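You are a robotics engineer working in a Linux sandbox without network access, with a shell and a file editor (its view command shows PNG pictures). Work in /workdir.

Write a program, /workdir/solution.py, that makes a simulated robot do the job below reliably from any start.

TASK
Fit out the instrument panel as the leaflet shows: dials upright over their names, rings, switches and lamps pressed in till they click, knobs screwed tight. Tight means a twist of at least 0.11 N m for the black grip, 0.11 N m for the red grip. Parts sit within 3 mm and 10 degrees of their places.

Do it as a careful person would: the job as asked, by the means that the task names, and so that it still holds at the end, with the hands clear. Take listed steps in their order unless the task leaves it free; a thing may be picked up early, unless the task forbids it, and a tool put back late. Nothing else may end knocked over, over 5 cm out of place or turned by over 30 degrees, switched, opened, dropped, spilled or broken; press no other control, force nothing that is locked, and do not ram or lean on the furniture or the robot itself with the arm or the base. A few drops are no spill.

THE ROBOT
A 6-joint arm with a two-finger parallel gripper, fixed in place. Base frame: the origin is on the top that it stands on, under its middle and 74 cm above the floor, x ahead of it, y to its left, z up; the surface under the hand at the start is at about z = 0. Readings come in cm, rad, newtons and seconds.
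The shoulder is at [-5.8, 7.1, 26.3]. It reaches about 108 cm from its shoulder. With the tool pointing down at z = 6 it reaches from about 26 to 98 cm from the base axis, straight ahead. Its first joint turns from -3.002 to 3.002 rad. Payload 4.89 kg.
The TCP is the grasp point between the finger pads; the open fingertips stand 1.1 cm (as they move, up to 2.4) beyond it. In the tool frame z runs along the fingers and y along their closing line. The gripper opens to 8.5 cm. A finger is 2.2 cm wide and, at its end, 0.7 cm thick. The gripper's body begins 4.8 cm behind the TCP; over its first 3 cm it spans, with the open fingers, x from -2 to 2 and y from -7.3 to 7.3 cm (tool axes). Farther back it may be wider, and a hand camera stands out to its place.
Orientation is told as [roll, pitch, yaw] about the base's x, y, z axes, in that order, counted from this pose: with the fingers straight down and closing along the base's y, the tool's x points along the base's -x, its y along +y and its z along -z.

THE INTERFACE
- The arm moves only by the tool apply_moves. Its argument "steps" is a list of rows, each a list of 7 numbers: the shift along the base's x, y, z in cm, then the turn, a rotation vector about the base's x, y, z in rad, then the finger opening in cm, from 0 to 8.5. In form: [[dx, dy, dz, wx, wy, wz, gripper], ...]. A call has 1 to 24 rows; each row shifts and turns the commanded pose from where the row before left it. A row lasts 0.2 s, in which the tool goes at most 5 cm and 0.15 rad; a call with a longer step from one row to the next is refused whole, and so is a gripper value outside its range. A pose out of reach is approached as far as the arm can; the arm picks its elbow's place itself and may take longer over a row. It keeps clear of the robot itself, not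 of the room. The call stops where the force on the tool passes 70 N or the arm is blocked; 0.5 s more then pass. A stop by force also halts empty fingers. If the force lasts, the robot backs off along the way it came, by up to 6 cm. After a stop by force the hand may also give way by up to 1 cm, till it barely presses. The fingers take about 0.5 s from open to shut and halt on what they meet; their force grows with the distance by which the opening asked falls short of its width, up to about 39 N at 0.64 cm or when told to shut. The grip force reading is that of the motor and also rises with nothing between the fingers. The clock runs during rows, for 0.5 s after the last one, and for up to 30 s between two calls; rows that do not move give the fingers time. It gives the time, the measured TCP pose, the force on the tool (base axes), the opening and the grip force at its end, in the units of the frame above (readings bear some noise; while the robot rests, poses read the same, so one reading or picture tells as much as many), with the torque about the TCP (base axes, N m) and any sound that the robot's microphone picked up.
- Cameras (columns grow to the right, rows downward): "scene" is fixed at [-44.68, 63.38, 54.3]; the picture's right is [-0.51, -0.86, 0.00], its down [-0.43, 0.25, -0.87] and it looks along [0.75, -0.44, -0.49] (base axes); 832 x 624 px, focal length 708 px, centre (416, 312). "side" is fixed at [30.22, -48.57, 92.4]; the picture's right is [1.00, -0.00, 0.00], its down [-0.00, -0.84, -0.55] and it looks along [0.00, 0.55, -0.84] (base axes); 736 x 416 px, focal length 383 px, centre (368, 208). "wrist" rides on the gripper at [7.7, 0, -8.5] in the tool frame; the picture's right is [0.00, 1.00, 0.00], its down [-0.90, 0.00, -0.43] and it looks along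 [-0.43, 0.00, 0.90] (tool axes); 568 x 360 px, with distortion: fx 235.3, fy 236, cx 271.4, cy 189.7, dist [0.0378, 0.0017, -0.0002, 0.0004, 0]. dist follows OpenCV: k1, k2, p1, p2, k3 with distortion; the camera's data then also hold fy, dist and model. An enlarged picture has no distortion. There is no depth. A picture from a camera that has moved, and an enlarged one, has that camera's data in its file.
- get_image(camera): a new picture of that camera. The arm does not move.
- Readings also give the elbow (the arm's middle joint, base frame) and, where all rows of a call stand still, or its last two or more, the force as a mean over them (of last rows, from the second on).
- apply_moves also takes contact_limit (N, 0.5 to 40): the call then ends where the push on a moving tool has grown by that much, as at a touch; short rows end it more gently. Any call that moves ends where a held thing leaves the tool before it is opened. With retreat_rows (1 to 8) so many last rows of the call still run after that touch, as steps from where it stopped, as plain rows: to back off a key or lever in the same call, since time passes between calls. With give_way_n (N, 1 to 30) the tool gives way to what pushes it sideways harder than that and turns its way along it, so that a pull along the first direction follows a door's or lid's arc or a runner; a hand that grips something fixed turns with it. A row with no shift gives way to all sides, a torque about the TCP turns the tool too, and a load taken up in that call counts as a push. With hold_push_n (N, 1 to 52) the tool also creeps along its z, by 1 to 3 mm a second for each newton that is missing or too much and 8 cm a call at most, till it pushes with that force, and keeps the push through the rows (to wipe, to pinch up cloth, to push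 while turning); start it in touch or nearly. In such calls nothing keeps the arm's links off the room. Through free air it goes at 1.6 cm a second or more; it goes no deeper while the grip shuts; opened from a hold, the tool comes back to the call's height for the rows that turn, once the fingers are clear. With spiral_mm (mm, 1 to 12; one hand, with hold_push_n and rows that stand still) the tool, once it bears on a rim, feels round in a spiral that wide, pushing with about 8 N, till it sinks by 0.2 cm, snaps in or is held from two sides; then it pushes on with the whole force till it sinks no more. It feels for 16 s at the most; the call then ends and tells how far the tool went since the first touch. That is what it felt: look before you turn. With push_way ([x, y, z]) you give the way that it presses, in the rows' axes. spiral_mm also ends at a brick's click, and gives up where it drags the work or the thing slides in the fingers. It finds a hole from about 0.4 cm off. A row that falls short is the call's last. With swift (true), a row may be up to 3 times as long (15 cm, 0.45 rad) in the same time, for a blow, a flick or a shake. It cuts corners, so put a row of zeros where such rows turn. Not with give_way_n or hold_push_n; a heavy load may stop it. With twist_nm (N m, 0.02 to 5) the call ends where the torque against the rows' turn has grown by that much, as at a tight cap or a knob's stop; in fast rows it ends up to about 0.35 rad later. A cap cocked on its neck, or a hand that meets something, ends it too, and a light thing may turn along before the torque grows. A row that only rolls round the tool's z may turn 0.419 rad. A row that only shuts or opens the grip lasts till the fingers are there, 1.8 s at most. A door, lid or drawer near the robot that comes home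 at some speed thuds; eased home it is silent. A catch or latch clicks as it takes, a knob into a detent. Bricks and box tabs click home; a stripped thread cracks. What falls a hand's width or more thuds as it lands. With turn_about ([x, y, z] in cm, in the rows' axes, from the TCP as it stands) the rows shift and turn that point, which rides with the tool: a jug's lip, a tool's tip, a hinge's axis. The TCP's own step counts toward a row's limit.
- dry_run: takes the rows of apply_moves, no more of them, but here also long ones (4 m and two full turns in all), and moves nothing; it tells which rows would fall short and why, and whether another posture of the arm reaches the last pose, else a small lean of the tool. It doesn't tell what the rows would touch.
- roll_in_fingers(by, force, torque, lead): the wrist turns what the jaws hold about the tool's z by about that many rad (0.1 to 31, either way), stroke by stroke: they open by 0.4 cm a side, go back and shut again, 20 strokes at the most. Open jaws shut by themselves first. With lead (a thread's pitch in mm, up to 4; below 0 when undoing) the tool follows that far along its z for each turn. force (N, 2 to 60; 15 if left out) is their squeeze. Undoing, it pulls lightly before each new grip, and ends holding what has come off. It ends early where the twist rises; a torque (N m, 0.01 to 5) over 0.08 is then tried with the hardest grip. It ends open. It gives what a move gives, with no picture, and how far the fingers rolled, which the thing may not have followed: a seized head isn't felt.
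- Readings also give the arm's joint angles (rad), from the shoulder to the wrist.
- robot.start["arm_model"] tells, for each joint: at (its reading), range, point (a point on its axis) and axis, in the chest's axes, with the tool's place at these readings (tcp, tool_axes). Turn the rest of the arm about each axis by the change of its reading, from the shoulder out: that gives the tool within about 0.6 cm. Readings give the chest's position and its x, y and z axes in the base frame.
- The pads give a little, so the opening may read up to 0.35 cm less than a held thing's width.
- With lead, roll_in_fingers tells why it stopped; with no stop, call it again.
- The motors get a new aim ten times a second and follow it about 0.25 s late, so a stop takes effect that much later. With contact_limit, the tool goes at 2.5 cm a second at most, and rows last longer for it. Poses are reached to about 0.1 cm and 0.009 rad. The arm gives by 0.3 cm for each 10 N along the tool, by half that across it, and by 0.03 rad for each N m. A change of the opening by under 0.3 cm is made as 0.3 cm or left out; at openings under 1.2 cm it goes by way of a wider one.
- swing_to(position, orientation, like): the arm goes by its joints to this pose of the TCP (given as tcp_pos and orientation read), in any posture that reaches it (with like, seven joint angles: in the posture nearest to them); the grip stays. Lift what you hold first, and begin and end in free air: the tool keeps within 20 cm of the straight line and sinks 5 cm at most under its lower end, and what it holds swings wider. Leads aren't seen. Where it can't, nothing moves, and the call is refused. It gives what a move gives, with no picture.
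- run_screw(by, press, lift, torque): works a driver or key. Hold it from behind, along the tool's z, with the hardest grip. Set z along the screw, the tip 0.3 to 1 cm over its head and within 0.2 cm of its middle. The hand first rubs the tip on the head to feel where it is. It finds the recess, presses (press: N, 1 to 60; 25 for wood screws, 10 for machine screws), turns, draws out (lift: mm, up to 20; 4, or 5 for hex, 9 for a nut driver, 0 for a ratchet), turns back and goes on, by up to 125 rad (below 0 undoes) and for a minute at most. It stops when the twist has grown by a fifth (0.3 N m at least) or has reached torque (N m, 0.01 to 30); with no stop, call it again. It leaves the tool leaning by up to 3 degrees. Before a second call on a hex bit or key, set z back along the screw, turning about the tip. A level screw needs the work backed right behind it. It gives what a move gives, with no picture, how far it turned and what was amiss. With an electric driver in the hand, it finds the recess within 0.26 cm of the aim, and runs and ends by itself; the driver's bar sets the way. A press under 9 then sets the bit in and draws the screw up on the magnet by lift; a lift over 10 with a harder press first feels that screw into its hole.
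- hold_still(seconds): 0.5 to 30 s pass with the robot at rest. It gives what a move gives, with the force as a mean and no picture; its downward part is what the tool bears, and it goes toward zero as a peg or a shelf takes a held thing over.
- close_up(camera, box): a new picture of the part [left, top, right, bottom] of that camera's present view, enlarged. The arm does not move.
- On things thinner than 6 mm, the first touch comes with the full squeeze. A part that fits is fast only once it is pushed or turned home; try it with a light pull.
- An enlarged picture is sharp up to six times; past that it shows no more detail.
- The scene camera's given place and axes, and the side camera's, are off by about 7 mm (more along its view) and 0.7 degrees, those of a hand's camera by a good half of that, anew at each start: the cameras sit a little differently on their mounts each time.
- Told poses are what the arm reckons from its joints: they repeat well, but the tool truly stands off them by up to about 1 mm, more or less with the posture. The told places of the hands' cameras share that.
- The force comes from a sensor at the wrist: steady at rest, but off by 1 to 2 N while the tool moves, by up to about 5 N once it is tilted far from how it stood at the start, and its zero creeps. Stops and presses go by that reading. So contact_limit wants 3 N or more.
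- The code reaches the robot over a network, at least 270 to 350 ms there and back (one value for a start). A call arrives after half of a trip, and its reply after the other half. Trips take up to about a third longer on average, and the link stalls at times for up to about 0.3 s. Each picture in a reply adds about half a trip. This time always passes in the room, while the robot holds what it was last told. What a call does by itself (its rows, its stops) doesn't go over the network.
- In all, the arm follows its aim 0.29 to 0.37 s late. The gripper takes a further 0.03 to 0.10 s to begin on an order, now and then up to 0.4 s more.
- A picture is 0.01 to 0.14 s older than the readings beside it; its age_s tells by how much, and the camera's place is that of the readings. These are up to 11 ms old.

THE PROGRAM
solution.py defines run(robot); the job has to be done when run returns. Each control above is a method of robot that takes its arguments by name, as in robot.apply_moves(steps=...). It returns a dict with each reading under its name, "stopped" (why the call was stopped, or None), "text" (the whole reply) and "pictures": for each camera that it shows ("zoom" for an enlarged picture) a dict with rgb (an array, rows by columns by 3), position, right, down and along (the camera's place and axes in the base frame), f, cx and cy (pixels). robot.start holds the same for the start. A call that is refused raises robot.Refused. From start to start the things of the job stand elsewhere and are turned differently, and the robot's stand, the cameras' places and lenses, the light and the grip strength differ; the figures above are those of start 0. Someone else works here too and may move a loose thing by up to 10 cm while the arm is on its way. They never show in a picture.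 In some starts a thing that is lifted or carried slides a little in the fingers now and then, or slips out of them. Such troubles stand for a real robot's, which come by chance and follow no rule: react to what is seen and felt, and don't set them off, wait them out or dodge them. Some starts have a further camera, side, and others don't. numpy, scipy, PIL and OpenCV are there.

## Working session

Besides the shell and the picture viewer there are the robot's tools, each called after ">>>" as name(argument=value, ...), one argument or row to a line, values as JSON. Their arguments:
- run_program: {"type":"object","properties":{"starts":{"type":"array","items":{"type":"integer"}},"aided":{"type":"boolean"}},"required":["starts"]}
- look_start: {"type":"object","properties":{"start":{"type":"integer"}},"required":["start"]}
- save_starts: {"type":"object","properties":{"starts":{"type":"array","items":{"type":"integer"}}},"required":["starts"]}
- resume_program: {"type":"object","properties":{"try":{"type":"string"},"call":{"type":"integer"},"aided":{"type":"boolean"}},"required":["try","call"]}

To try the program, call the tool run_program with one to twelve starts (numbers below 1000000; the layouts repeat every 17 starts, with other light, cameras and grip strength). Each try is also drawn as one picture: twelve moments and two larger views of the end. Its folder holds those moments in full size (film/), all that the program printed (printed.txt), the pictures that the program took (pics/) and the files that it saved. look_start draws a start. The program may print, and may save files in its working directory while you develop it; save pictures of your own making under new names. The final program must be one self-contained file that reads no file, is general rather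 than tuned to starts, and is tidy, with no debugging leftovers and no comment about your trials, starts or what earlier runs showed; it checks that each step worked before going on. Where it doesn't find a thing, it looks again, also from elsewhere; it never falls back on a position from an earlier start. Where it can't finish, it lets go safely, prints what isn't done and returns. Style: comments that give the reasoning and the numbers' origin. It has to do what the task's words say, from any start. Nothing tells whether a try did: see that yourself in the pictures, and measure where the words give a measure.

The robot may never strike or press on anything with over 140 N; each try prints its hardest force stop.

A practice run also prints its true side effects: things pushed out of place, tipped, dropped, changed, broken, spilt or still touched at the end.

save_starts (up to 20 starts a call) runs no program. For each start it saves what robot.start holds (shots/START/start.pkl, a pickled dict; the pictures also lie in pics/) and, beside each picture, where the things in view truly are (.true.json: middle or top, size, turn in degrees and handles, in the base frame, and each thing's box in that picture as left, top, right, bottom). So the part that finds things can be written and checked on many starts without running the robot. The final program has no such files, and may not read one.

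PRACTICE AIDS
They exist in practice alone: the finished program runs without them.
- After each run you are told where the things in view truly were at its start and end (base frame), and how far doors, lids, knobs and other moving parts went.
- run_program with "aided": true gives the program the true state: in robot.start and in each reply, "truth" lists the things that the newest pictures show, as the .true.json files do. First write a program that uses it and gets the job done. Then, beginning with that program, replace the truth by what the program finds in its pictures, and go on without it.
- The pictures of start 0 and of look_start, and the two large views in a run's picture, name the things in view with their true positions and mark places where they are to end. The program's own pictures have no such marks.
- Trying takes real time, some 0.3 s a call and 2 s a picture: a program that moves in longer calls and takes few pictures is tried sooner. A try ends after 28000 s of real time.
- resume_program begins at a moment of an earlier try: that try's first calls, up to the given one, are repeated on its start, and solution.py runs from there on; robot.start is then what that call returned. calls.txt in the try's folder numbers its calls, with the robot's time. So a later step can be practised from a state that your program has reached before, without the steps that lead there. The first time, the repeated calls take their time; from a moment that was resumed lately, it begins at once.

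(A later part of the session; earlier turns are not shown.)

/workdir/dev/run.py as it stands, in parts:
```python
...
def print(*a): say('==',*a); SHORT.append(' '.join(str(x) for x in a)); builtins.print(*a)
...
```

```bash
cd /workdir && cat src/*.py > solution.py && python3 -c "import ast;ast.parse(open('solution.py').read());print('ok')" && wc solution.py && rm -rf bak/src_065 && cp -r src bak/src_065 && cp solution.py bak/solution_065.py && diff bak/solution_063.py solution.py; grep -n "print(\|open(\|imwrite\|pickle\|truth" solution.py
```

```text
ok
  2184  14337 115137 solution.py
1475,1476c1475,1476
<         """Looks from the viewpoint that shows most of what is least well seen, or of what lies
<         round a place."""
---
>         """Moves on to the viewpoint that shows most of what is least well seen, or of what lies
>         round a place, and looks from there."""
1482c1482
<             return (likely * self.unseen)[shown].sum() / (1 + way / 12)
---
>             return (likely * self.unseen)[shown].sum() / (1 + way / 12) if way > 0.05 else 0.0
1497,1498c1497
<     def doubt(self, xy):
<         """Forgets what stands round a place, and gives up most of the margin kept to the leaflet."""
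---
>     def forget_around(self, xy):
1501d1499
<         self.set_panel(self.panel, spare=-0.9)
1580a1579
> MARGINS = (1.3, 1.0, 0.6)   # the hand's room to stand and leaflet: less only for a part that is hemmed in
1658,1659c1657,1658
< def passes_by(part, shifts, solids):
<     """Whether a part that is moved by these shifts keeps 0.6 cm off each thing, or as far as it stands now."""
---
> def passes_by(part, shifts, solids, room):
>     """Whether a part that is moved by these shifts keeps `room` to each thing, or as much as it has now."""
1661c1660
<     return all(solid.distance(swept).min() > min(0.6, solid.distance(part.body).min() - 0.1) for solid in solids)
---
>     return all(solid.distance(swept).min() > min(room, solid.distance(part.body).min() - 0.1) for solid in solids)
1677c1676
<     def ways(self, pose, gaps, solids, height, plumb=None, part=None):
---
>     def ways(self, pose, gaps, solids, height, plumb=None, part=None, margin=MARGINS[0]):
1688c1687
<                 steps = between(pose, path[0], 4) + between(*path, 4)
---
>                 steps = between(pose, path[0], 4) + between(*path, 6)
1691,1692c1690,1691
<                         and clearance(skin, self.mover.solids) > 1.3
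<                         and (part is None or passes_by(part, [step.p - pose.p for step in steps], solids))):
---
>                         and clearance(skin, self.mover.solids) > margin
>                         and (part is None or passes_by(part, [at.p - pose.p for at in steps], solids, margin / 3))):
1700c1699,1700
<                 if clearance(skin, solids) > 0.05 and skin[:, 2].min() > 0.1 and clearance(body, self.bench.studs) > 1:
---
>                 if (clearance(skin, solids) > 0.05 and skin[:, 2].min() > 0.1
>                         and clearance(body, self.bench.studs) > margin - 0.3):
1732c1732
<     def ways_to_pick(self, part, seat, leans):
---
>     def ways_to_pick(self, part, seat, leans, margin):
1739c1739
<                 for way in self.ways(grasp_pose(part, heading, lean), gaps, solids, height, plumb, part):
---
>                 for way in self.ways(grasp_pose(part, heading, lean), gaps, solids, height, plumb, part, margin):
1766c1766
<         for leans, limit in ((LEANS[:1], LEAN_COST + 1), (LEANS, np.inf)):
---
>         for leans, limit, margin in [(LEANS[:1], LEAN_COST + 1, MARGINS[0])] + [(LEANS, np.inf, m) for m in MARGINS]:
1770c1770
<                     for part in parts for way in self.ways_to_pick(part, seat, leans)]
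---
>                     for part in parts for way in self.ways_to_pick(part, seat, leans, margin)]
1791c1791
<                 self.bench.doubt(near)
---
>                 self.bench.forget_around(near)
1805c1805,1806
<             if (seen.name == name and np.linalg.norm(seen.xy - part.xy) < 0.6
---
>             # A leaning hand is close to things, so its way bears less of a shift.
>             if (seen.name == name and np.linalg.norm(seen.xy - part.xy) < (0.25 if aimed.lean else 0.6)
2134d2134
<         self.bench.set_panel(self.bench.panel)      # with the full margin again
2181:        print(f"Stopped at the {bench.wanted[0]}: {trouble}.")
2184:        print("Not fitted: " + ", ".join(bench.wanted) + "." if bench.left else "The panel is fitted out.")
```

>>> run_program(
  starts=[13209,13210,13211,13212,13213,13214,13215,13216,13217,13220,13221,13225],
)

```text
start 13209: the program ran to its end; ended at 1294 s after 560 calls; force stops 0; side effects: none; picture: runs/065_start13209/film.png
truly, at the start (base frame, cm): fuel gauge middle [17.8, 33.2, 1.7], turned -15.0 degrees; speed gauge middle [6.8, 28.2, 1.7], turned -63.0 degrees; horizon gauge middle [7.6, 44.9, 1.7], turned -54.0 degrees; altitude gauge middle [-6.5, 31.5, 1.7], turned 14.0 degrees; engine gauge middle [0.2, 38.3, 1.7], turned -49.0 degrees; starter key middle [60.5, 1.0, 2.6], turned -45.0 degrees; bezel ring middle [29.4, -10.7, 0.8], turned -30.0 degrees; bezel ring middle [46.8, -11.3, 0.8], turned -19.0 degrees; bezel ring middle [52.5, -21.3, 0.8], turned -76.0 degrees; bezel ring middle [47.0, 1.6, 0.8], turned -44.0 degrees; bezel ring middle [54.9, -5.8, 0.8], turned -30.0 degrees; toggle middle [12.0, 49.5, 2.6], turned -45.0 degrees; toggle middle [15.2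, 46.3, 2.6], turned -45.0 degrees; toggle middle [18.4, 43.1, 2.6], turned -45.0 degrees; red lens middle [63.6, -2.1, 2.4], turned -45.0 degrees; green lens middle [57.3, 4.2, 2.4], turned -45.0 degrees
truly, at the end (base frame, cm): fuel gauge middle [21.2, 26.5, 3.5], turned -44.0 degrees; speed gauge middle [29.5, 26.4, 3.5], turned -45.0 degrees; horizon gauge middle [35.9, 21.7, 3.5], turned -45.0 degrees; altitude gauge middle [40.5, 15.3, 3.5], turned -45.0 degrees; engine gauge middle [40.6, 7.1, 3.5], turned -45.0 degrees; starter key middle [30.8, 16.7, 4.9], turned -45.0 degrees; bezel ring middle [40.6, 7.1, 4.8], turned -15.0 degrees; bezel ring middle [35.9, 21.7, 4.8], turned 70.0 degrees; bezel ring middle [40.5, 15.3, 4.8], turned -1.0 degrees; bezel ring middle [21.2, 26.4, 4.8], turned -43.0 degrees; bezel ring middle [29.5, 26.4, 4.8], turned 45.0 degrees; toggle middle [24.0, 16.3, 4.5], turned -45.0 degrees; toggle middle [30.4, 9.9, 4.5], turned -45.0 degrees; toggle middle [27.2, 13.1, 4.5], turned -45.0 degrees; red lens middle [27.6, 19.8, 4.3], turned 0.0 degrees; green lens middle [33.9, 13.4, 4.3], turned -15.0 degrees
The panel is fitted out.

start 13210: the program ran to its end; ended at 1379 s after 616 calls; force stops 0; side effects: none; picture: runs/065_start13210/film.png
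truly, at the start (base frame, cm): fuel gauge middle [39.7, 31.5, 1.7], turned -77.0 degrees; speed gauge middle [18.2, 21.8, 1.7], turned -89.0 degrees; horizon gauge middle [34.3, 42.6, 1.7], turned -80.0 degrees; altitude gauge middle [16.7, 51.8, 1.7], turned -14.0 degrees; engine gauge middle [12.7, 38.9, 1.7], turned -82.0 degrees; starter key middle [43.5, -22.0, 2.6], turned -90.0 degrees; bezel ring middle [19.2, -3.7, 0.8], turned -75.0 degrees; bezel ring middle [22.0, -18.1, 0.8], turned -111.0 degrees; bezel ring middle [13.8, -28.8, 0.8], turned -97.0 degrees; bezel ring middle [35.2, -14.0, 0.8], turned -81.0 degrees; bezel ring middle [26.8, -27.9, 0.8], turned -81.0 degrees; toggle middle [43.5, 46.5, 2.6], turned -90.0 degrees; toggle middle [43.5, 42.0, 2.6], turned -90.0 degrees; toggle middle [43.5, 37.5, 2.6], turned -90.0 degrees; red lens middle [43.5, -26.5, 2.4], turned -90.0 degrees; green lens middle [43.5, -17.5, 2.4], turned -90.0 degrees
truly, at the end (base frame, cm): fuel gauge middle [33.7, 23.7, 3.5], turned -89.0 degrees; speed gauge middle [39.6, 17.8, 3.5], turned -90.0 degrees; horizon gauge middle [40.7, 10.0, 3.5], turned -90.0 degrees; altitude gauge middle [39.5, 2.2, 3.5], turned -89.0 degrees; engine gauge middle [33.7, -3.6, 3.5], turned -90.0 degrees; starter key middle [33.5, 10.1, 4.9], turned -90.0 degrees; bezel ring middle [33.7, -3.7, 4.8], turned -75.0 degrees; bezel ring middle [40.7, 10.0, 4.8], turned -21.0 degrees; bezel ring middle [39.5, 2.2, 4.8], turned -7.0 degrees; bezel ring middle [33.7, 23.7, 4.8], turned 54.0 degrees; bezel ring middle [39.5, 17.8, 4.8], turned 84.0 degrees; toggle middle [28.5, 14.5, 4.5], turned -90.0 degrees; toggle middle [28.5, 10.0, 4.5], turned -90.0 degrees; toggle middle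 [28.5, 5.5, 4.5], turned -90.0 degrees; red lens middle [33.5, 14.5, 4.3], turned 15.0 degrees; green lens middle [33.5, 5.5, 4.3], turned -36.0 degrees
The panel is fitted out.

start 13211: the program ran to its end; ended at 1361 s after 605 calls; force stops 0; side effects: none; picture: runs/065_start13211/film.png
truly, at the start (base frame, cm): fuel gauge middle [25.8, 36.4, 1.7], turned -45.0 degrees; speed gauge middle [16.3, 32.5, 1.7], turned -53.0 degrees; horizon gauge middle [8.9, 28.0, 1.7], turned -22.0 degrees; altitude gauge middle [-7.3, 27.7, 1.7], turned -27.0 degrees; engine gauge middle [6.9, 43.1, 1.7], turned -68.0 degrees; starter key middle [60.5, 1.1, 2.6], turned -45.0 degrees; bezel ring middle [39.3, -7.5, 0.8], turned -44.0 degrees; bezel ring middle [46.8, -10.9, 0.8], turned -50.0 degrees; bezel ring middle [53.8, -16.7, 0.8], turned -38.0 degrees; bezel ring middle [47.4, 4.7, 0.8], turned -54.0 degrees; bezel ring middle [52.6, -4.2, 0.8], turned -18.0 degrees; toggle middle [12.0, 49.5, 2.6], turned -45.0 degrees; toggle middle [15.2, 46.3, 2.6], turned -45.0 degrees; toggle middle [18.4, 43.1, 2.6], turned -45.0 degrees; red lens middle [63.6, -2.1, 2.4], turned -45.0 degrees; green lens middle [57.3, 4.2, 2.4], turned -45.0 degrees
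truly, at the end (base frame, cm): fuel gauge middle [21.3, 26.5, 3.5], turned -44.0 degrees; speed gauge middle [29.5, 26.4, 3.5], turned -45.0 degrees; horizon gauge middle [35.9, 21.7, 3.5], turned -45.0 degrees; altitude gauge middle [40.5, 15.4, 3.5], turned -45.0 degrees; engine gauge middle [40.6, 7.1, 3.5], turned -45.0 degrees; starter key middle [30.8, 16.6, 4.9], turned -45.0 degrees; bezel ring middle [40.6, 7.1, 4.8], turned -44.0 degrees; bezel ring middle [35.9, 21.7, 4.8], turned -50.0 degrees; bezel ring middle [40.5, 15.3, 4.8], turned -23.0 degrees; bezel ring middle [21.2, 26.4, 4.8], turned -39.0 degrees; bezel ring middle [29.5, 26.4, 4.8], turned 56.0 degrees; toggle middle [27.2, 13.1, 4.5], turned -45.0 degrees; toggle middle [30.4, 9.9, 4.5], turned -45.0 degrees; toggle middle [24.0, 16.3, 4.5], turned -45.0 degrees; red lens middle [27.6, 19.8, 4.3], turned -60.0 degrees; green lens middle [33.9, 13.4, 4.3], turned -60.0 degrees
The panel is fitted out.

start 13212: the program ran to its end; ended at 1463 s after 631 calls; force stops 0; side effects: none; picture: runs/065_start13212/film.png
truly, at the start (base frame, cm): fuel gauge middle [76.3, -28.9, 1.7], turned -153.0 degrees; speed gauge middle [77.0, -11.8, 1.7], turned 164.0 degrees; horizon gauge middle [85.3, -29.4, 1.7], turned 155.0 degrees; altitude gauge middle [98.4, -18.5, 1.7], turned -101.0 degrees; engine gauge middle [89.6, -11.4, 1.7], turned 170.0 degrees; starter key middle [23.0, -38.5, 2.6], turned -180.0 degrees; bezel ring middle [42.2, -8.5, 0.8], turned 145.0 degrees; bezel ring middle [25.2, -10.0, 0.8], turned -148.0 degrees; bezel ring middle [24.8, -20.5, 0.8], turned -143.0 degrees; bezel ring middle [31.0, -30.2, 0.8], turned -175.0 degrees; bezel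 ring middle [18.0, -30.9, 0.8], turned 159.0 degrees; toggle middle [91.5, -38.5, 2.6], turned -180.0 degrees; toggle middle [87.0, -38.5, 2.6], turned -180.0 degrees; toggle middle [82.5, -38.5, 2.6], turned -180.0 degrees; red lens middle [18.5, -38.5, 2.4], turned -180.0 degrees; green lens middle [27.5, -38.5, 2.4], turned -180.0 degrees
truly, at the end (base frame, cm): fuel gauge middle [68.7, -28.6, 3.5], turned -179.0 degrees; speed gauge middle [62.8, -34.5, 3.5], turned -179.0 degrees; horizon gauge middle [55.1, -35.7, 3.5], turned -180.0 degrees; altitude gauge middle [47.2, -34.5, 3.5], turned 180.0 degrees; engine gauge middle [41.3, -28.7, 3.5], turned 180.0 degrees; starter key middle [54.9, -28.5, 4.9], turned -180.0 degrees; bezel ring middle [62.8, -34.5, 4.8], turned 145.0 degrees; bezel ring middle [47.2, -34.5, 4.8], turned -178.0 degrees; bezel ring middle [41.3, -28.7, 4.8], turned -113.0 degrees; bezel ring middle [68.7, -28.7, 4.8], turned -174.0 degrees; bezel ring middle [55.0, -35.7, 4.8], turned -157.0 degrees; toggle middle [50.5, -23.5, 4.5], turned -180.0 degrees; toggle middle [55.0, -23.5, 4.5], turned -180.0 degrees; toggle middle [59.5, -23.5, 4.5], turned -180.0 degrees; red lens middle [59.5, -28.5, 4.3], turned -180.0 degrees; green lens middle [50.5, -28.5, 4.3], turned 180.0 degrees
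The panel is fitted out.

start 13213: the program ran to its end; ended at 1423 s after 626 calls; force stops 0; side effects: none; picture: runs/065_start13213/film.png
truly, at the start (base frame, cm): fuel gauge middle [40.7, 28.3, 1.7], turned -62.0 degrees; speed gauge middle [32.0, 35.2, 1.7], turned -160.0 degrees; horizon gauge middle [33.6, 46.3, 1.7], turned -88.0 degrees; altitude gauge middle [25.4, 53.2, 1.7], turned -13.0 degrees; engine gauge middle [15.7, 42.0, 1.7], turned -115.0 degrees; starter key middle [43.5, -22.0, 2.6], turned -90.0 degrees; bezel ring middle [22.3, -12.5, 0.8], turned -72.0 degrees; bezel ring middle [17.7, -22.5, 0.8], turned -86.0 degrees; bezel ring middle [19.3, -34.6, 0.8], turned -91.0 degrees; bezel ring middle [35.6, -14.6, 0.8], turned -106.0 degrees; bezel ring middle [27.1, -21.5, 0.8], turned -68.0 degrees; toggle middle [43.5, 46.5, 2.6], turned -90.0 degrees; toggle middle [43.5, 42.0, 2.6], turned -90.0 degrees; toggle middle [43.5, 37.5, 2.6], turned -90.0 degrees; red lens middle [43.5, -26.5, 2.4], turned -90.0 degrees; green lens middle [43.5, -17.5, 2.4], turned -90.0 degrees
truly, at the end (base frame, cm): fuel gauge middle [33.8, 23.7, 3.5], turned -90.0 degrees; speed gauge middle [39.5, 17.8, 3.5], turned -89.0 degrees; horizon gauge middle [40.7, 10.0, 3.5], turned -90.0 degrees; altitude gauge middle [39.5, 2.2, 3.5], turned -90.0 degrees; engine gauge middle [33.7, -3.7, 3.5], turned -91.0 degrees; starter key middle [33.5, 10.1, 4.9], turned -89.0 degrees; bezel ring middle [40.7, 10.0, 4.8], turned 63.0 degrees; bezel ring middle [33.7, -3.7, 4.8], turned -86.0 degrees; bezel ring middle [39.5, 2.2, 4.8], turned -16.0 degrees; bezel ring middle [33.7, 23.7, 4.8], turned -61.0 degrees; bezel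 ring middle [39.5, 17.8, 4.8], turned 22.0 degrees; toggle middle [28.5, 14.5, 4.5], turned -90.0 degrees; toggle middle [28.5, 5.5, 4.5], turned -90.0 degrees; toggle middle [28.5, 10.0, 4.5], turned -90.0 degrees; red lens middle [33.5, 14.5, 4.3], turned -45.0 degrees; green lens middle [33.5, 5.5, 4.3], turned -60.0 degrees
The panel is fitted out.

start 13214: the program ran to its end; ended at 1389 s after 612 calls; force stops 0; side effects: none; picture: runs/065_start13214/film.png
truly, at the start (base frame, cm): fuel gauge middle [37.5, 30.8, 1.7], turned -77.0 degrees; speed gauge middle [15.8, 29.3, 1.7], turned -161.0 degrees; horizon gauge middle [36.9, 40.3, 1.7], turned -89.0 degrees; altitude gauge middle [21.4, 52.2, 1.7], turned -4.0 degrees; engine gauge middle [18.0, 38.5, 1.7], turned -121.0 degrees; starter key middle [43.5, -22.0, 2.6], turned -90.0 degrees; bezel ring middle [18.7, -14.2, 0.8], turned -107.0 degrees; bezel ring middle [24.8, -23.5, 0.8], turned -112.0 degrees; bezel ring middle [24.8, -35.7, 0.8], turned -122.0 degrees; bezel ring middle [33.2, -13.1, 0.8], turned -105.0 degrees; bezel ring middle [35.4, -26.2, 0.8], turned -104.0 degrees; toggle middle [43.5, 46.5, 2.6], turned -90.0 degrees; toggle middle [43.5, 42.0, 2.6], turned -90.0 degrees; toggle middle [43.5, 37.5, 2.6], turned -90.0 degrees; red lens middle [43.5, -26.5, 2.4], turned -90.0 degrees; green lens middle [43.5, -17.5, 2.4], turned -90.0 degrees
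truly, at the end (base frame, cm): fuel gauge middle [33.7, 23.7, 3.5], turned -89.0 degrees; speed gauge middle [39.5, 17.8, 3.5], turned -90.0 degrees; horizon gauge middle [40.7, 10.0, 3.5], turned -90.0 degrees; altitude gauge middle [39.6, 2.2, 3.5], turned -90.0 degrees; engine gauge middle [33.7, -3.7, 3.5], turned -90.0 degrees; starter key middle [33.5, 10.0, 4.9], turned -90.0 degrees; bezel ring middle [33.7, -3.7, 4.8], turned -106.0 degrees; bezel ring middle [40.7, 10.0, 4.8], turned -22.0 degrees; bezel ring middle [39.5, 2.2, 4.8], turned -2.0 degrees; bezel ring middle [33.7, 23.7, 4.8], turned 30.0 degrees; bezel ring middle [39.5, 17.8, 4.8], turned -44.0 degrees; toggle middle [28.5, 14.5, 4.5], turned -90.0 degrees; toggle middle [28.5, 5.5, 4.5], turned -90.0 degrees; toggle middle [28.5, 10.0, 4.5], turned -90.0 degrees; red lens middle [33.5, 14.5, 4.3], turned -60.0 degrees; green lens middle [33.5, 5.5, 4.3], turned -60.0 degrees
The panel is fitted out.

start 13215: the program ran to its end; ended at 1343 s after 612 calls; force stops 1, the hardest at 105 N; side effects: none; picture: runs/065_start13215/film.png
truly, at the start (base frame, cm): fuel gauge middle [43.3, 19.5, 1.7], turned -54.0 degrees; speed gauge middle [20.5, 19.5, 1.7], turned -141.0 degrees; horizon gauge middle [35.3, 26.7, 1.7], turned -88.0 degrees; altitude gauge middle [12.0, 36.1, 1.7], turned -64.0 degrees; engine gauge middle [24.7, 28.1, 1.7], turned -92.0 degrees; starter key middle [43.5, -32.0, 2.6], turned -90.0 degrees; bezel ring middle [16.8, -12.3, 0.8], turned -92.0 degrees; bezel ring middle [19.5, -22.3, 0.8], turned -56.0 degrees; bezel ring middle [12.6, -34.1, 0.8], turned -93.0 degrees; bezel ring middle [43.9, -17.3, 0.8], turned -99.0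 degrees; bezel ring middle [35.1, -34.8, 0.8], turned -53.0 degrees; toggle middle [43.5, 36.5, 2.6], turned -90.0 degrees; toggle middle [43.5, 32.0, 2.6], turned -90.0 degrees; toggle middle [43.5, 27.5, 2.6], turned -90.0 degrees; red lens middle [43.5, -36.5, 2.4], turned -90.0 degrees; green lens middle [43.5, -27.5, 2.4], turned -90.0 degrees
truly, at the end (base frame, cm): fuel gauge middle [33.7, 13.7, 3.5], turned -90.0 degrees; speed gauge middle [39.5, 7.9, 3.5], turned -90.0 degrees; horizon gauge middle [40.7, 0.1, 3.5], turned -90.0 degrees; altitude gauge middle [39.5, -7.8, 3.5], turned -89.0 degrees; engine gauge middle [33.8, -13.7, 3.5], turned -90.0 degrees; starter key middle [33.4, 0.0, 4.9], turned -90.0 degrees; bezel ring middle [33.7, -13.7, 4.8], turned -63.0 degrees; bezel ring middle [33.7, 13.7, 4.8], turned -41.0 degrees; bezel ring middle [39.5, -7.8, 4.8], turned 26.0 degrees; bezel ring middle [39.5, 7.8, 4.8], turned -39.0 degrees; bezel ring middle [40.7, 0.0, 4.8], turned 31.0 degrees; toggle middle [28.5, 4.5, 4.5], turned -90.0 degrees; toggle middle [28.5, -4.5, 4.5], turned -90.0 degrees; toggle middle [28.5, 0.0, 4.5], turned -89.0 degrees; red lens middle [33.5, 4.5, 4.3], turned -15.0 degrees; green lens middle [33.5, -4.5, 4.3], turned -60.0 degrees
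The panel is fitted out.

start 13216: the program ran to its end; ended at 1376 s after 606 calls; force stops 0; side effects: none; picture: runs/065_start13216/film.png
truly, at the start (base frame, cm): fuel gauge middle [25.4, 35.5, 1.7], turned -33.0 degrees; speed gauge middle [10.5, 31.1, 1.7], turned -50.0 degrees; horizon gauge middle [7.5, 40.2, 1.7], turned -56.0 degrees; altitude gauge middle [-10.0, 34.3, 1.7], turned -2.0 degrees; engine gauge middle [0.9, 32.8, 1.7], turned -48.0 degrees; starter key middle [60.5, 1.1, 2.6], turned -45.0 degrees; bezel ring middle [34.1, -6.7, 0.8], turned -53.0 degrees; bezel ring middle [42.4, -11.2, 0.8], turned -27.0 degrees; bezel ring middle [50.2, -24.9, 0.8], turned -28.0 degrees; bezel ring middle [47.1, 1.1, 0.8], turned -44.0 degrees; bezel ring middle [58.9, -6.5, 0.8], turned -59.0 degrees; toggle middle [12.0, 49.5, 2.6], turned -45.0 degrees; toggle middle [15.2, 46.3, 2.6], turned -45.0 degrees; toggle middle [18.4, 43.1, 2.6], turned -45.0 degrees; red lens middle [63.6, -2.1, 2.4], turned -45.0 degrees; green lens middle [57.3, 4.2, 2.4], turned -45.0 degrees
truly, at the end (base frame, cm): fuel gauge middle [21.2, 26.5, 3.5], turned -45.0 degrees; speed gauge middle [29.5, 26.4, 3.5], turned -45.0 degrees; horizon gauge middle [35.9, 21.7, 3.5], turned -44.0 degrees; altitude gauge middle [40.5, 15.3, 3.5], turned -45.0 degrees; engine gauge middle [40.6, 7.1, 3.5], turned -45.0 degrees; starter key middle [30.8, 16.6, 4.9], turned -45.0 degrees; bezel ring middle [40.6, 7.1, 4.8], turned -38.0 degrees; bezel ring middle [21.2, 26.4, 4.8], turned 93.0 degrees; bezel ring middle [40.5, 15.3, 4.8], turned 62.0 degrees; bezel ring middle [29.5, 26.4, 4.8], turned 30.0 degrees; bezel ring middle [35.9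, 21.7, 4.8], turned 1.0 degrees; toggle middle [24.0, 16.3, 4.5], turned -45.0 degrees; toggle middle [30.4, 9.9, 4.5], turned -45.0 degrees; toggle middle [27.2, 13.1, 4.5], turned -45.0 degrees; red lens middle [27.6, 19.8, 4.3], turned -45.0 degrees; green lens middle [33.9, 13.4, 4.3], turned -60.0 degrees
The panel is fitted out.

start 13217: the program ran to its end; ended at 1360 s after 609 calls; force stops 0; side effects: none; picture: runs/065_start13217/film.png
truly, at the start (base frame, cm): fuel gauge middle [14.4, 34.5, 1.7], turned 2.0 degrees; speed gauge middle [4.2, 18.8, 1.7], turned -105.0 degrees; horizon gauge middle [9.0, 26.5, 1.7], turned -36.0 degrees; altitude gauge middle [-12.1, 33.2, 1.7], turned 26.0 degrees; engine gauge middle [1.3, 35.0, 1.7], turned -65.0 degrees; starter key middle [60.5, 1.0, 2.6], turned -45.0 degrees; bezel ring middle [40.2, -8.5, 0.8], turned -65.0 degrees; bezel ring middle [45.8, -15.7, 0.8], turned -10.0 degrees; bezel ring middle [55.6, -22.1, 0.8], turned -64.0 degrees; bezel ring middle [49.6, 6.5, 0.8], turned -62.0 degrees; bezel ring middle [54.6, -10.1, 0.8], turned -41.0 degrees; toggle middle [12.0, 49.5, 2.6], turned -45.0 degrees; toggle middle [15.2, 46.3, 2.6], turned -45.0 degrees; toggle middle [18.4, 43.1, 2.6], turned -45.0 degrees; red lens middle [63.6, -2.1, 2.4], turned -45.0 degrees; green lens middle [57.3, 4.2, 2.4], turned -45.0 degrees
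truly, at the end (base frame, cm): fuel gauge middle [21.2, 26.5, 3.5], turned -44.0 degrees; speed gauge middle [29.4, 26.4, 3.5], turned -45.0 degrees; horizon gauge middle [35.9, 21.7, 3.5], turned -45.0 degrees; altitude gauge middle [40.5, 15.3, 3.5], turned -45.0 degrees; engine gauge middle [40.6, 7.1, 3.5], turned -45.0 degrees; starter key middle [30.7, 16.6, 4.9], turned -45.0 degrees; bezel ring middle [35.9, 21.7, 4.8], turned 25.0 degrees; bezel ring middle [40.6, 7.1, 4.8], turned 19.0 degrees; bezel ring middle [40.5, 15.3, 4.8], turned 11.0 degrees; bezel ring middle [21.2, 26.4, 4.8], turned 14.0 degrees; bezel ring middle [29.5, 26.4, 4.8], turned -11.0 degrees; toggle middle [30.4, 9.9, 4.5], turned -45.0 degrees; toggle middle [27.2, 13.1, 4.5], turned -45.0 degrees; toggle middle [24.0, 16.3, 4.5], turned -45.0 degrees; red lens middle [27.6, 19.8, 4.3], turned 0.0 degrees; green lens middle [33.9, 13.4, 4.3], turned -45.0 degrees
The panel is fitted out.

start 13220: the program ran to its end; ended at 1395 s after 590 calls; force stops 0; side effects: none; picture: runs/065_start13220/film.png
truly, at the start (base frame, cm): fuel gauge middle [34.7, 72.8, 1.7], turned -50.0 degrees; speed gauge middle [16.9, 64.7, 1.7], turned -116.0 degrees; horizon gauge middle [36.5, 80.2, 1.7], turned -93.0 degrees; altitude gauge middle [21.8, 95.1, 1.7], turned -29.0 degrees; engine gauge middle [18.7, 78.0, 1.7], turned -92.0 degrees; starter key middle [43.5, 18.0, 2.6], turned -90.0 degrees; bezel ring middle [15.7, 32.9, 0.8], turned -57.0 degrees; bezel ring middle [25.1, 21.5, 0.8], turned -60.0 degrees; bezel ring middle [35.3, 3.1, 0.8], turned -85.0 degrees; bezel ring middle [45.1, 33.6, 0.8], turned -117.0 degrees; bezel ring middle [37.6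, 24.4, 0.8], turned -83.0 degrees; toggle middle [43.5, 86.5, 2.6], turned -90.0 degrees; toggle middle [43.5, 82.0, 2.6], turned -90.0 degrees; toggle middle [43.5, 77.5, 2.6], turned -90.0 degrees; red lens middle [43.5, 13.5, 2.4], turned -90.0 degrees; green lens middle [43.5, 22.5, 2.4], turned -90.0 degrees
truly, at the end (base frame, cm): fuel gauge middle [33.7, 63.7, 3.5], turned -90.0 degrees; speed gauge middle [39.5, 57.8, 3.5], turned -90.0 degrees; horizon gauge middle [40.7, 50.0, 3.5], turned -90.0 degrees; altitude gauge middle [39.5, 42.2, 3.5], turned -90.0 degrees; engine gauge middle [33.7, 36.3, 3.5], turned -90.0 degrees; starter key middle [33.5, 50.0, 4.9], turned -90.0 degrees; bezel ring middle [40.7, 50.0, 4.8], turned -27.0 degrees; bezel ring middle [33.7, 36.3, 4.8], turned -60.0 degrees; bezel ring middle [39.5, 42.2, 4.8], turned -70.0 degrees; bezel ring middle [33.7, 63.7, 4.8], turned -117.0 degrees; bezel ring middle [39.5, 57.8, 4.8], turned -23.0 degrees; toggle middle [28.5, 45.5, 4.5], turned -90.0 degrees; toggle middle [28.5, 50.0, 4.5], turned -90.0 degrees; toggle middle [28.5, 54.5, 4.5], turned -90.0 degrees; red lens middle [33.5, 54.5, 4.3], turned -45.0 degrees; green lens middle [33.5, 45.5, 4.3], turned -75.0 degrees
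The panel is fitted out.

start 13221: the program ran to its end; ended at 1431 s after 620 calls; force stops 0; side effects: none; picture: runs/065_start13221/film.png
truly, at the start (base frame, cm): fuel gauge middle [18.5, 35.4, 1.7], turned -34.0 degrees; speed gauge middle [8.4, 19.0, 1.7], turned -65.0 degrees; horizon gauge middle [10.8, 29.7, 1.7], turned -53.0 degrees; altitude gauge middle [-12.7, 32.2, 1.7], turned 3.0 degrees; engine gauge middle [6.6, 44.2, 1.7], turned -36.0 degrees; starter key middle [60.5, 1.0, 2.6], turned -45.0 degrees; bezel ring middle [38.9, -13.5, 0.8], turned -43.0 degrees; bezel ring middle [48.6, -11.7, 0.8], turned -48.0 degrees; bezel ring middle [63.5, -16.8, 0.8], turned -48.0 degrees; bezel ring middle [48.6, 5.8, 0.8], turned -54.0 degrees; bezel ring middle [54.0, -3.5, 0.8], turned -12.0 degrees; toggle middle [12.0, 49.5, 2.6], turned -45.0 degrees; toggle middle [15.2, 46.3, 2.6], turned -45.0 degrees; toggle middle [18.4, 43.1, 2.6], turned -45.0 degrees; red lens middle [63.6, -2.1, 2.4], turned -45.0 degrees; green lens middle [57.3, 4.2, 2.4], turned -45.0 degrees
truly, at the end (base frame, cm): fuel gauge middle [21.3, 26.4, 3.5], turned -45.0 degrees; speed gauge middle [29.5, 26.4, 3.5], turned -45.0 degrees; horizon gauge middle [35.8, 21.7, 3.5], turned -45.0 degrees; altitude gauge middle [40.5, 15.3, 3.5], turned -45.0 degrees; engine gauge middle [40.6, 7.0, 3.5], turned -44.0 degrees; starter key middle [30.8, 16.6, 4.9], turned -45.0 degrees; bezel ring middle [40.6, 7.1, 4.8], turned 17.0 degrees; bezel ring middle [40.5, 15.3, 4.8], turned -49.0 degrees; bezel ring middle [35.9, 21.7, 4.8], turned 27.0 degrees; bezel ring middle [21.2, 26.4, 4.8], turned 6.0 degrees; bezel ring middle [29.5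, 26.4, 4.8], turned 18.0 degrees; toggle middle [24.0, 16.3, 4.5], turned -45.0 degrees; toggle middle [27.2, 13.1, 4.5], turned -45.0 degrees; toggle middle [30.4, 9.9, 4.5], turned -45.0 degrees; red lens middle [27.6, 19.8, 4.3], turned 30.0 degrees; green lens middle [33.9, 13.4, 4.3], turned -60.0 degrees
The panel is fitted out.

start 13225: the program ran to its end; ended at 1408 s after 620 calls; force stops 0; side effects: none; picture: runs/065_start13225/film.png
truly, at the start (base frame, cm): fuel gauge middle [18.7, 33.8, 1.7], turned -28.0 degrees; speed gauge middle [4.7, 17.3, 1.7], turned -77.0 degrees; horizon gauge middle [7.5, 30.1, 1.7], turned -49.0 degrees; altitude gauge middle [-9.9, 32.6, 1.7], turned -3.0 degrees; engine gauge middle [5.2, 41.8, 1.7], turned -85.0 degrees; starter key middle [60.5, 1.0, 2.6], turned -45.0 degrees; bezel ring middle [32.6, -10.2, 0.8], turned -67.0 degrees; bezel ring middle [43.3, -5.9, 0.8], turned -44.0 degrees; bezel ring middle [49.2, -17.6, 0.8], turned -63.0 degrees; bezel ring middle [51.1, 7.2, 0.8], turned -83.0 degrees; bezel ring middle [57.5, -5.1, 0.8], turned -49.0 degrees; toggle middle [12.0, 49.5, 2.6], turned -45.0 degrees; toggle middle [15.2, 46.3, 2.6], turned -45.0 degrees; toggle middle [18.4, 43.1, 2.6], turned -45.0 degrees; red lens middle [63.6, -2.1, 2.4], turned -45.0 degrees; green lens middle [57.3, 4.2, 2.4], turned -45.0 degrees
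truly, at the end (base frame, cm): fuel gauge middle [21.2, 26.5, 3.5], turned -44.0 degrees; speed gauge middle [29.5, 26.4, 3.5], turned -45.0 degrees; horizon gauge middle [35.9, 21.7, 3.5], turned -45.0 degrees; altitude gauge middle [40.6, 15.3, 3.5], turned -45.0 degrees; engine gauge middle [40.6, 7.0, 3.5], turned -45.0 degrees; starter key middle [30.8, 16.7, 4.9], turned -45.0 degrees; bezel ring middle [40.5, 15.3, 4.8], turned 23.0 degrees; bezel ring middle [21.2, 26.4, 4.8], turned 76.0 degrees; bezel ring middle [40.6, 7.1, 4.8], turned -52.0 degrees; bezel ring middle [29.5, 26.4, 4.8], turned -23.0 degrees; bezel ring middle [35.9, 21.7, 4.8], turned -49.0 degrees; toggle middle [27.2, 13.1, 4.5], turned -45.0 degrees; toggle middle [30.4, 9.9, 4.5], turned -45.0 degrees; toggle middle [24.0, 16.3, 4.5], turned -45.0 degrees; red lens middle [27.6, 19.8, 4.3], turned -45.0 degrees; green lens middle [33.9, 13.4, 4.3], turned -60.0 degrees
The panel is fitted out.
```

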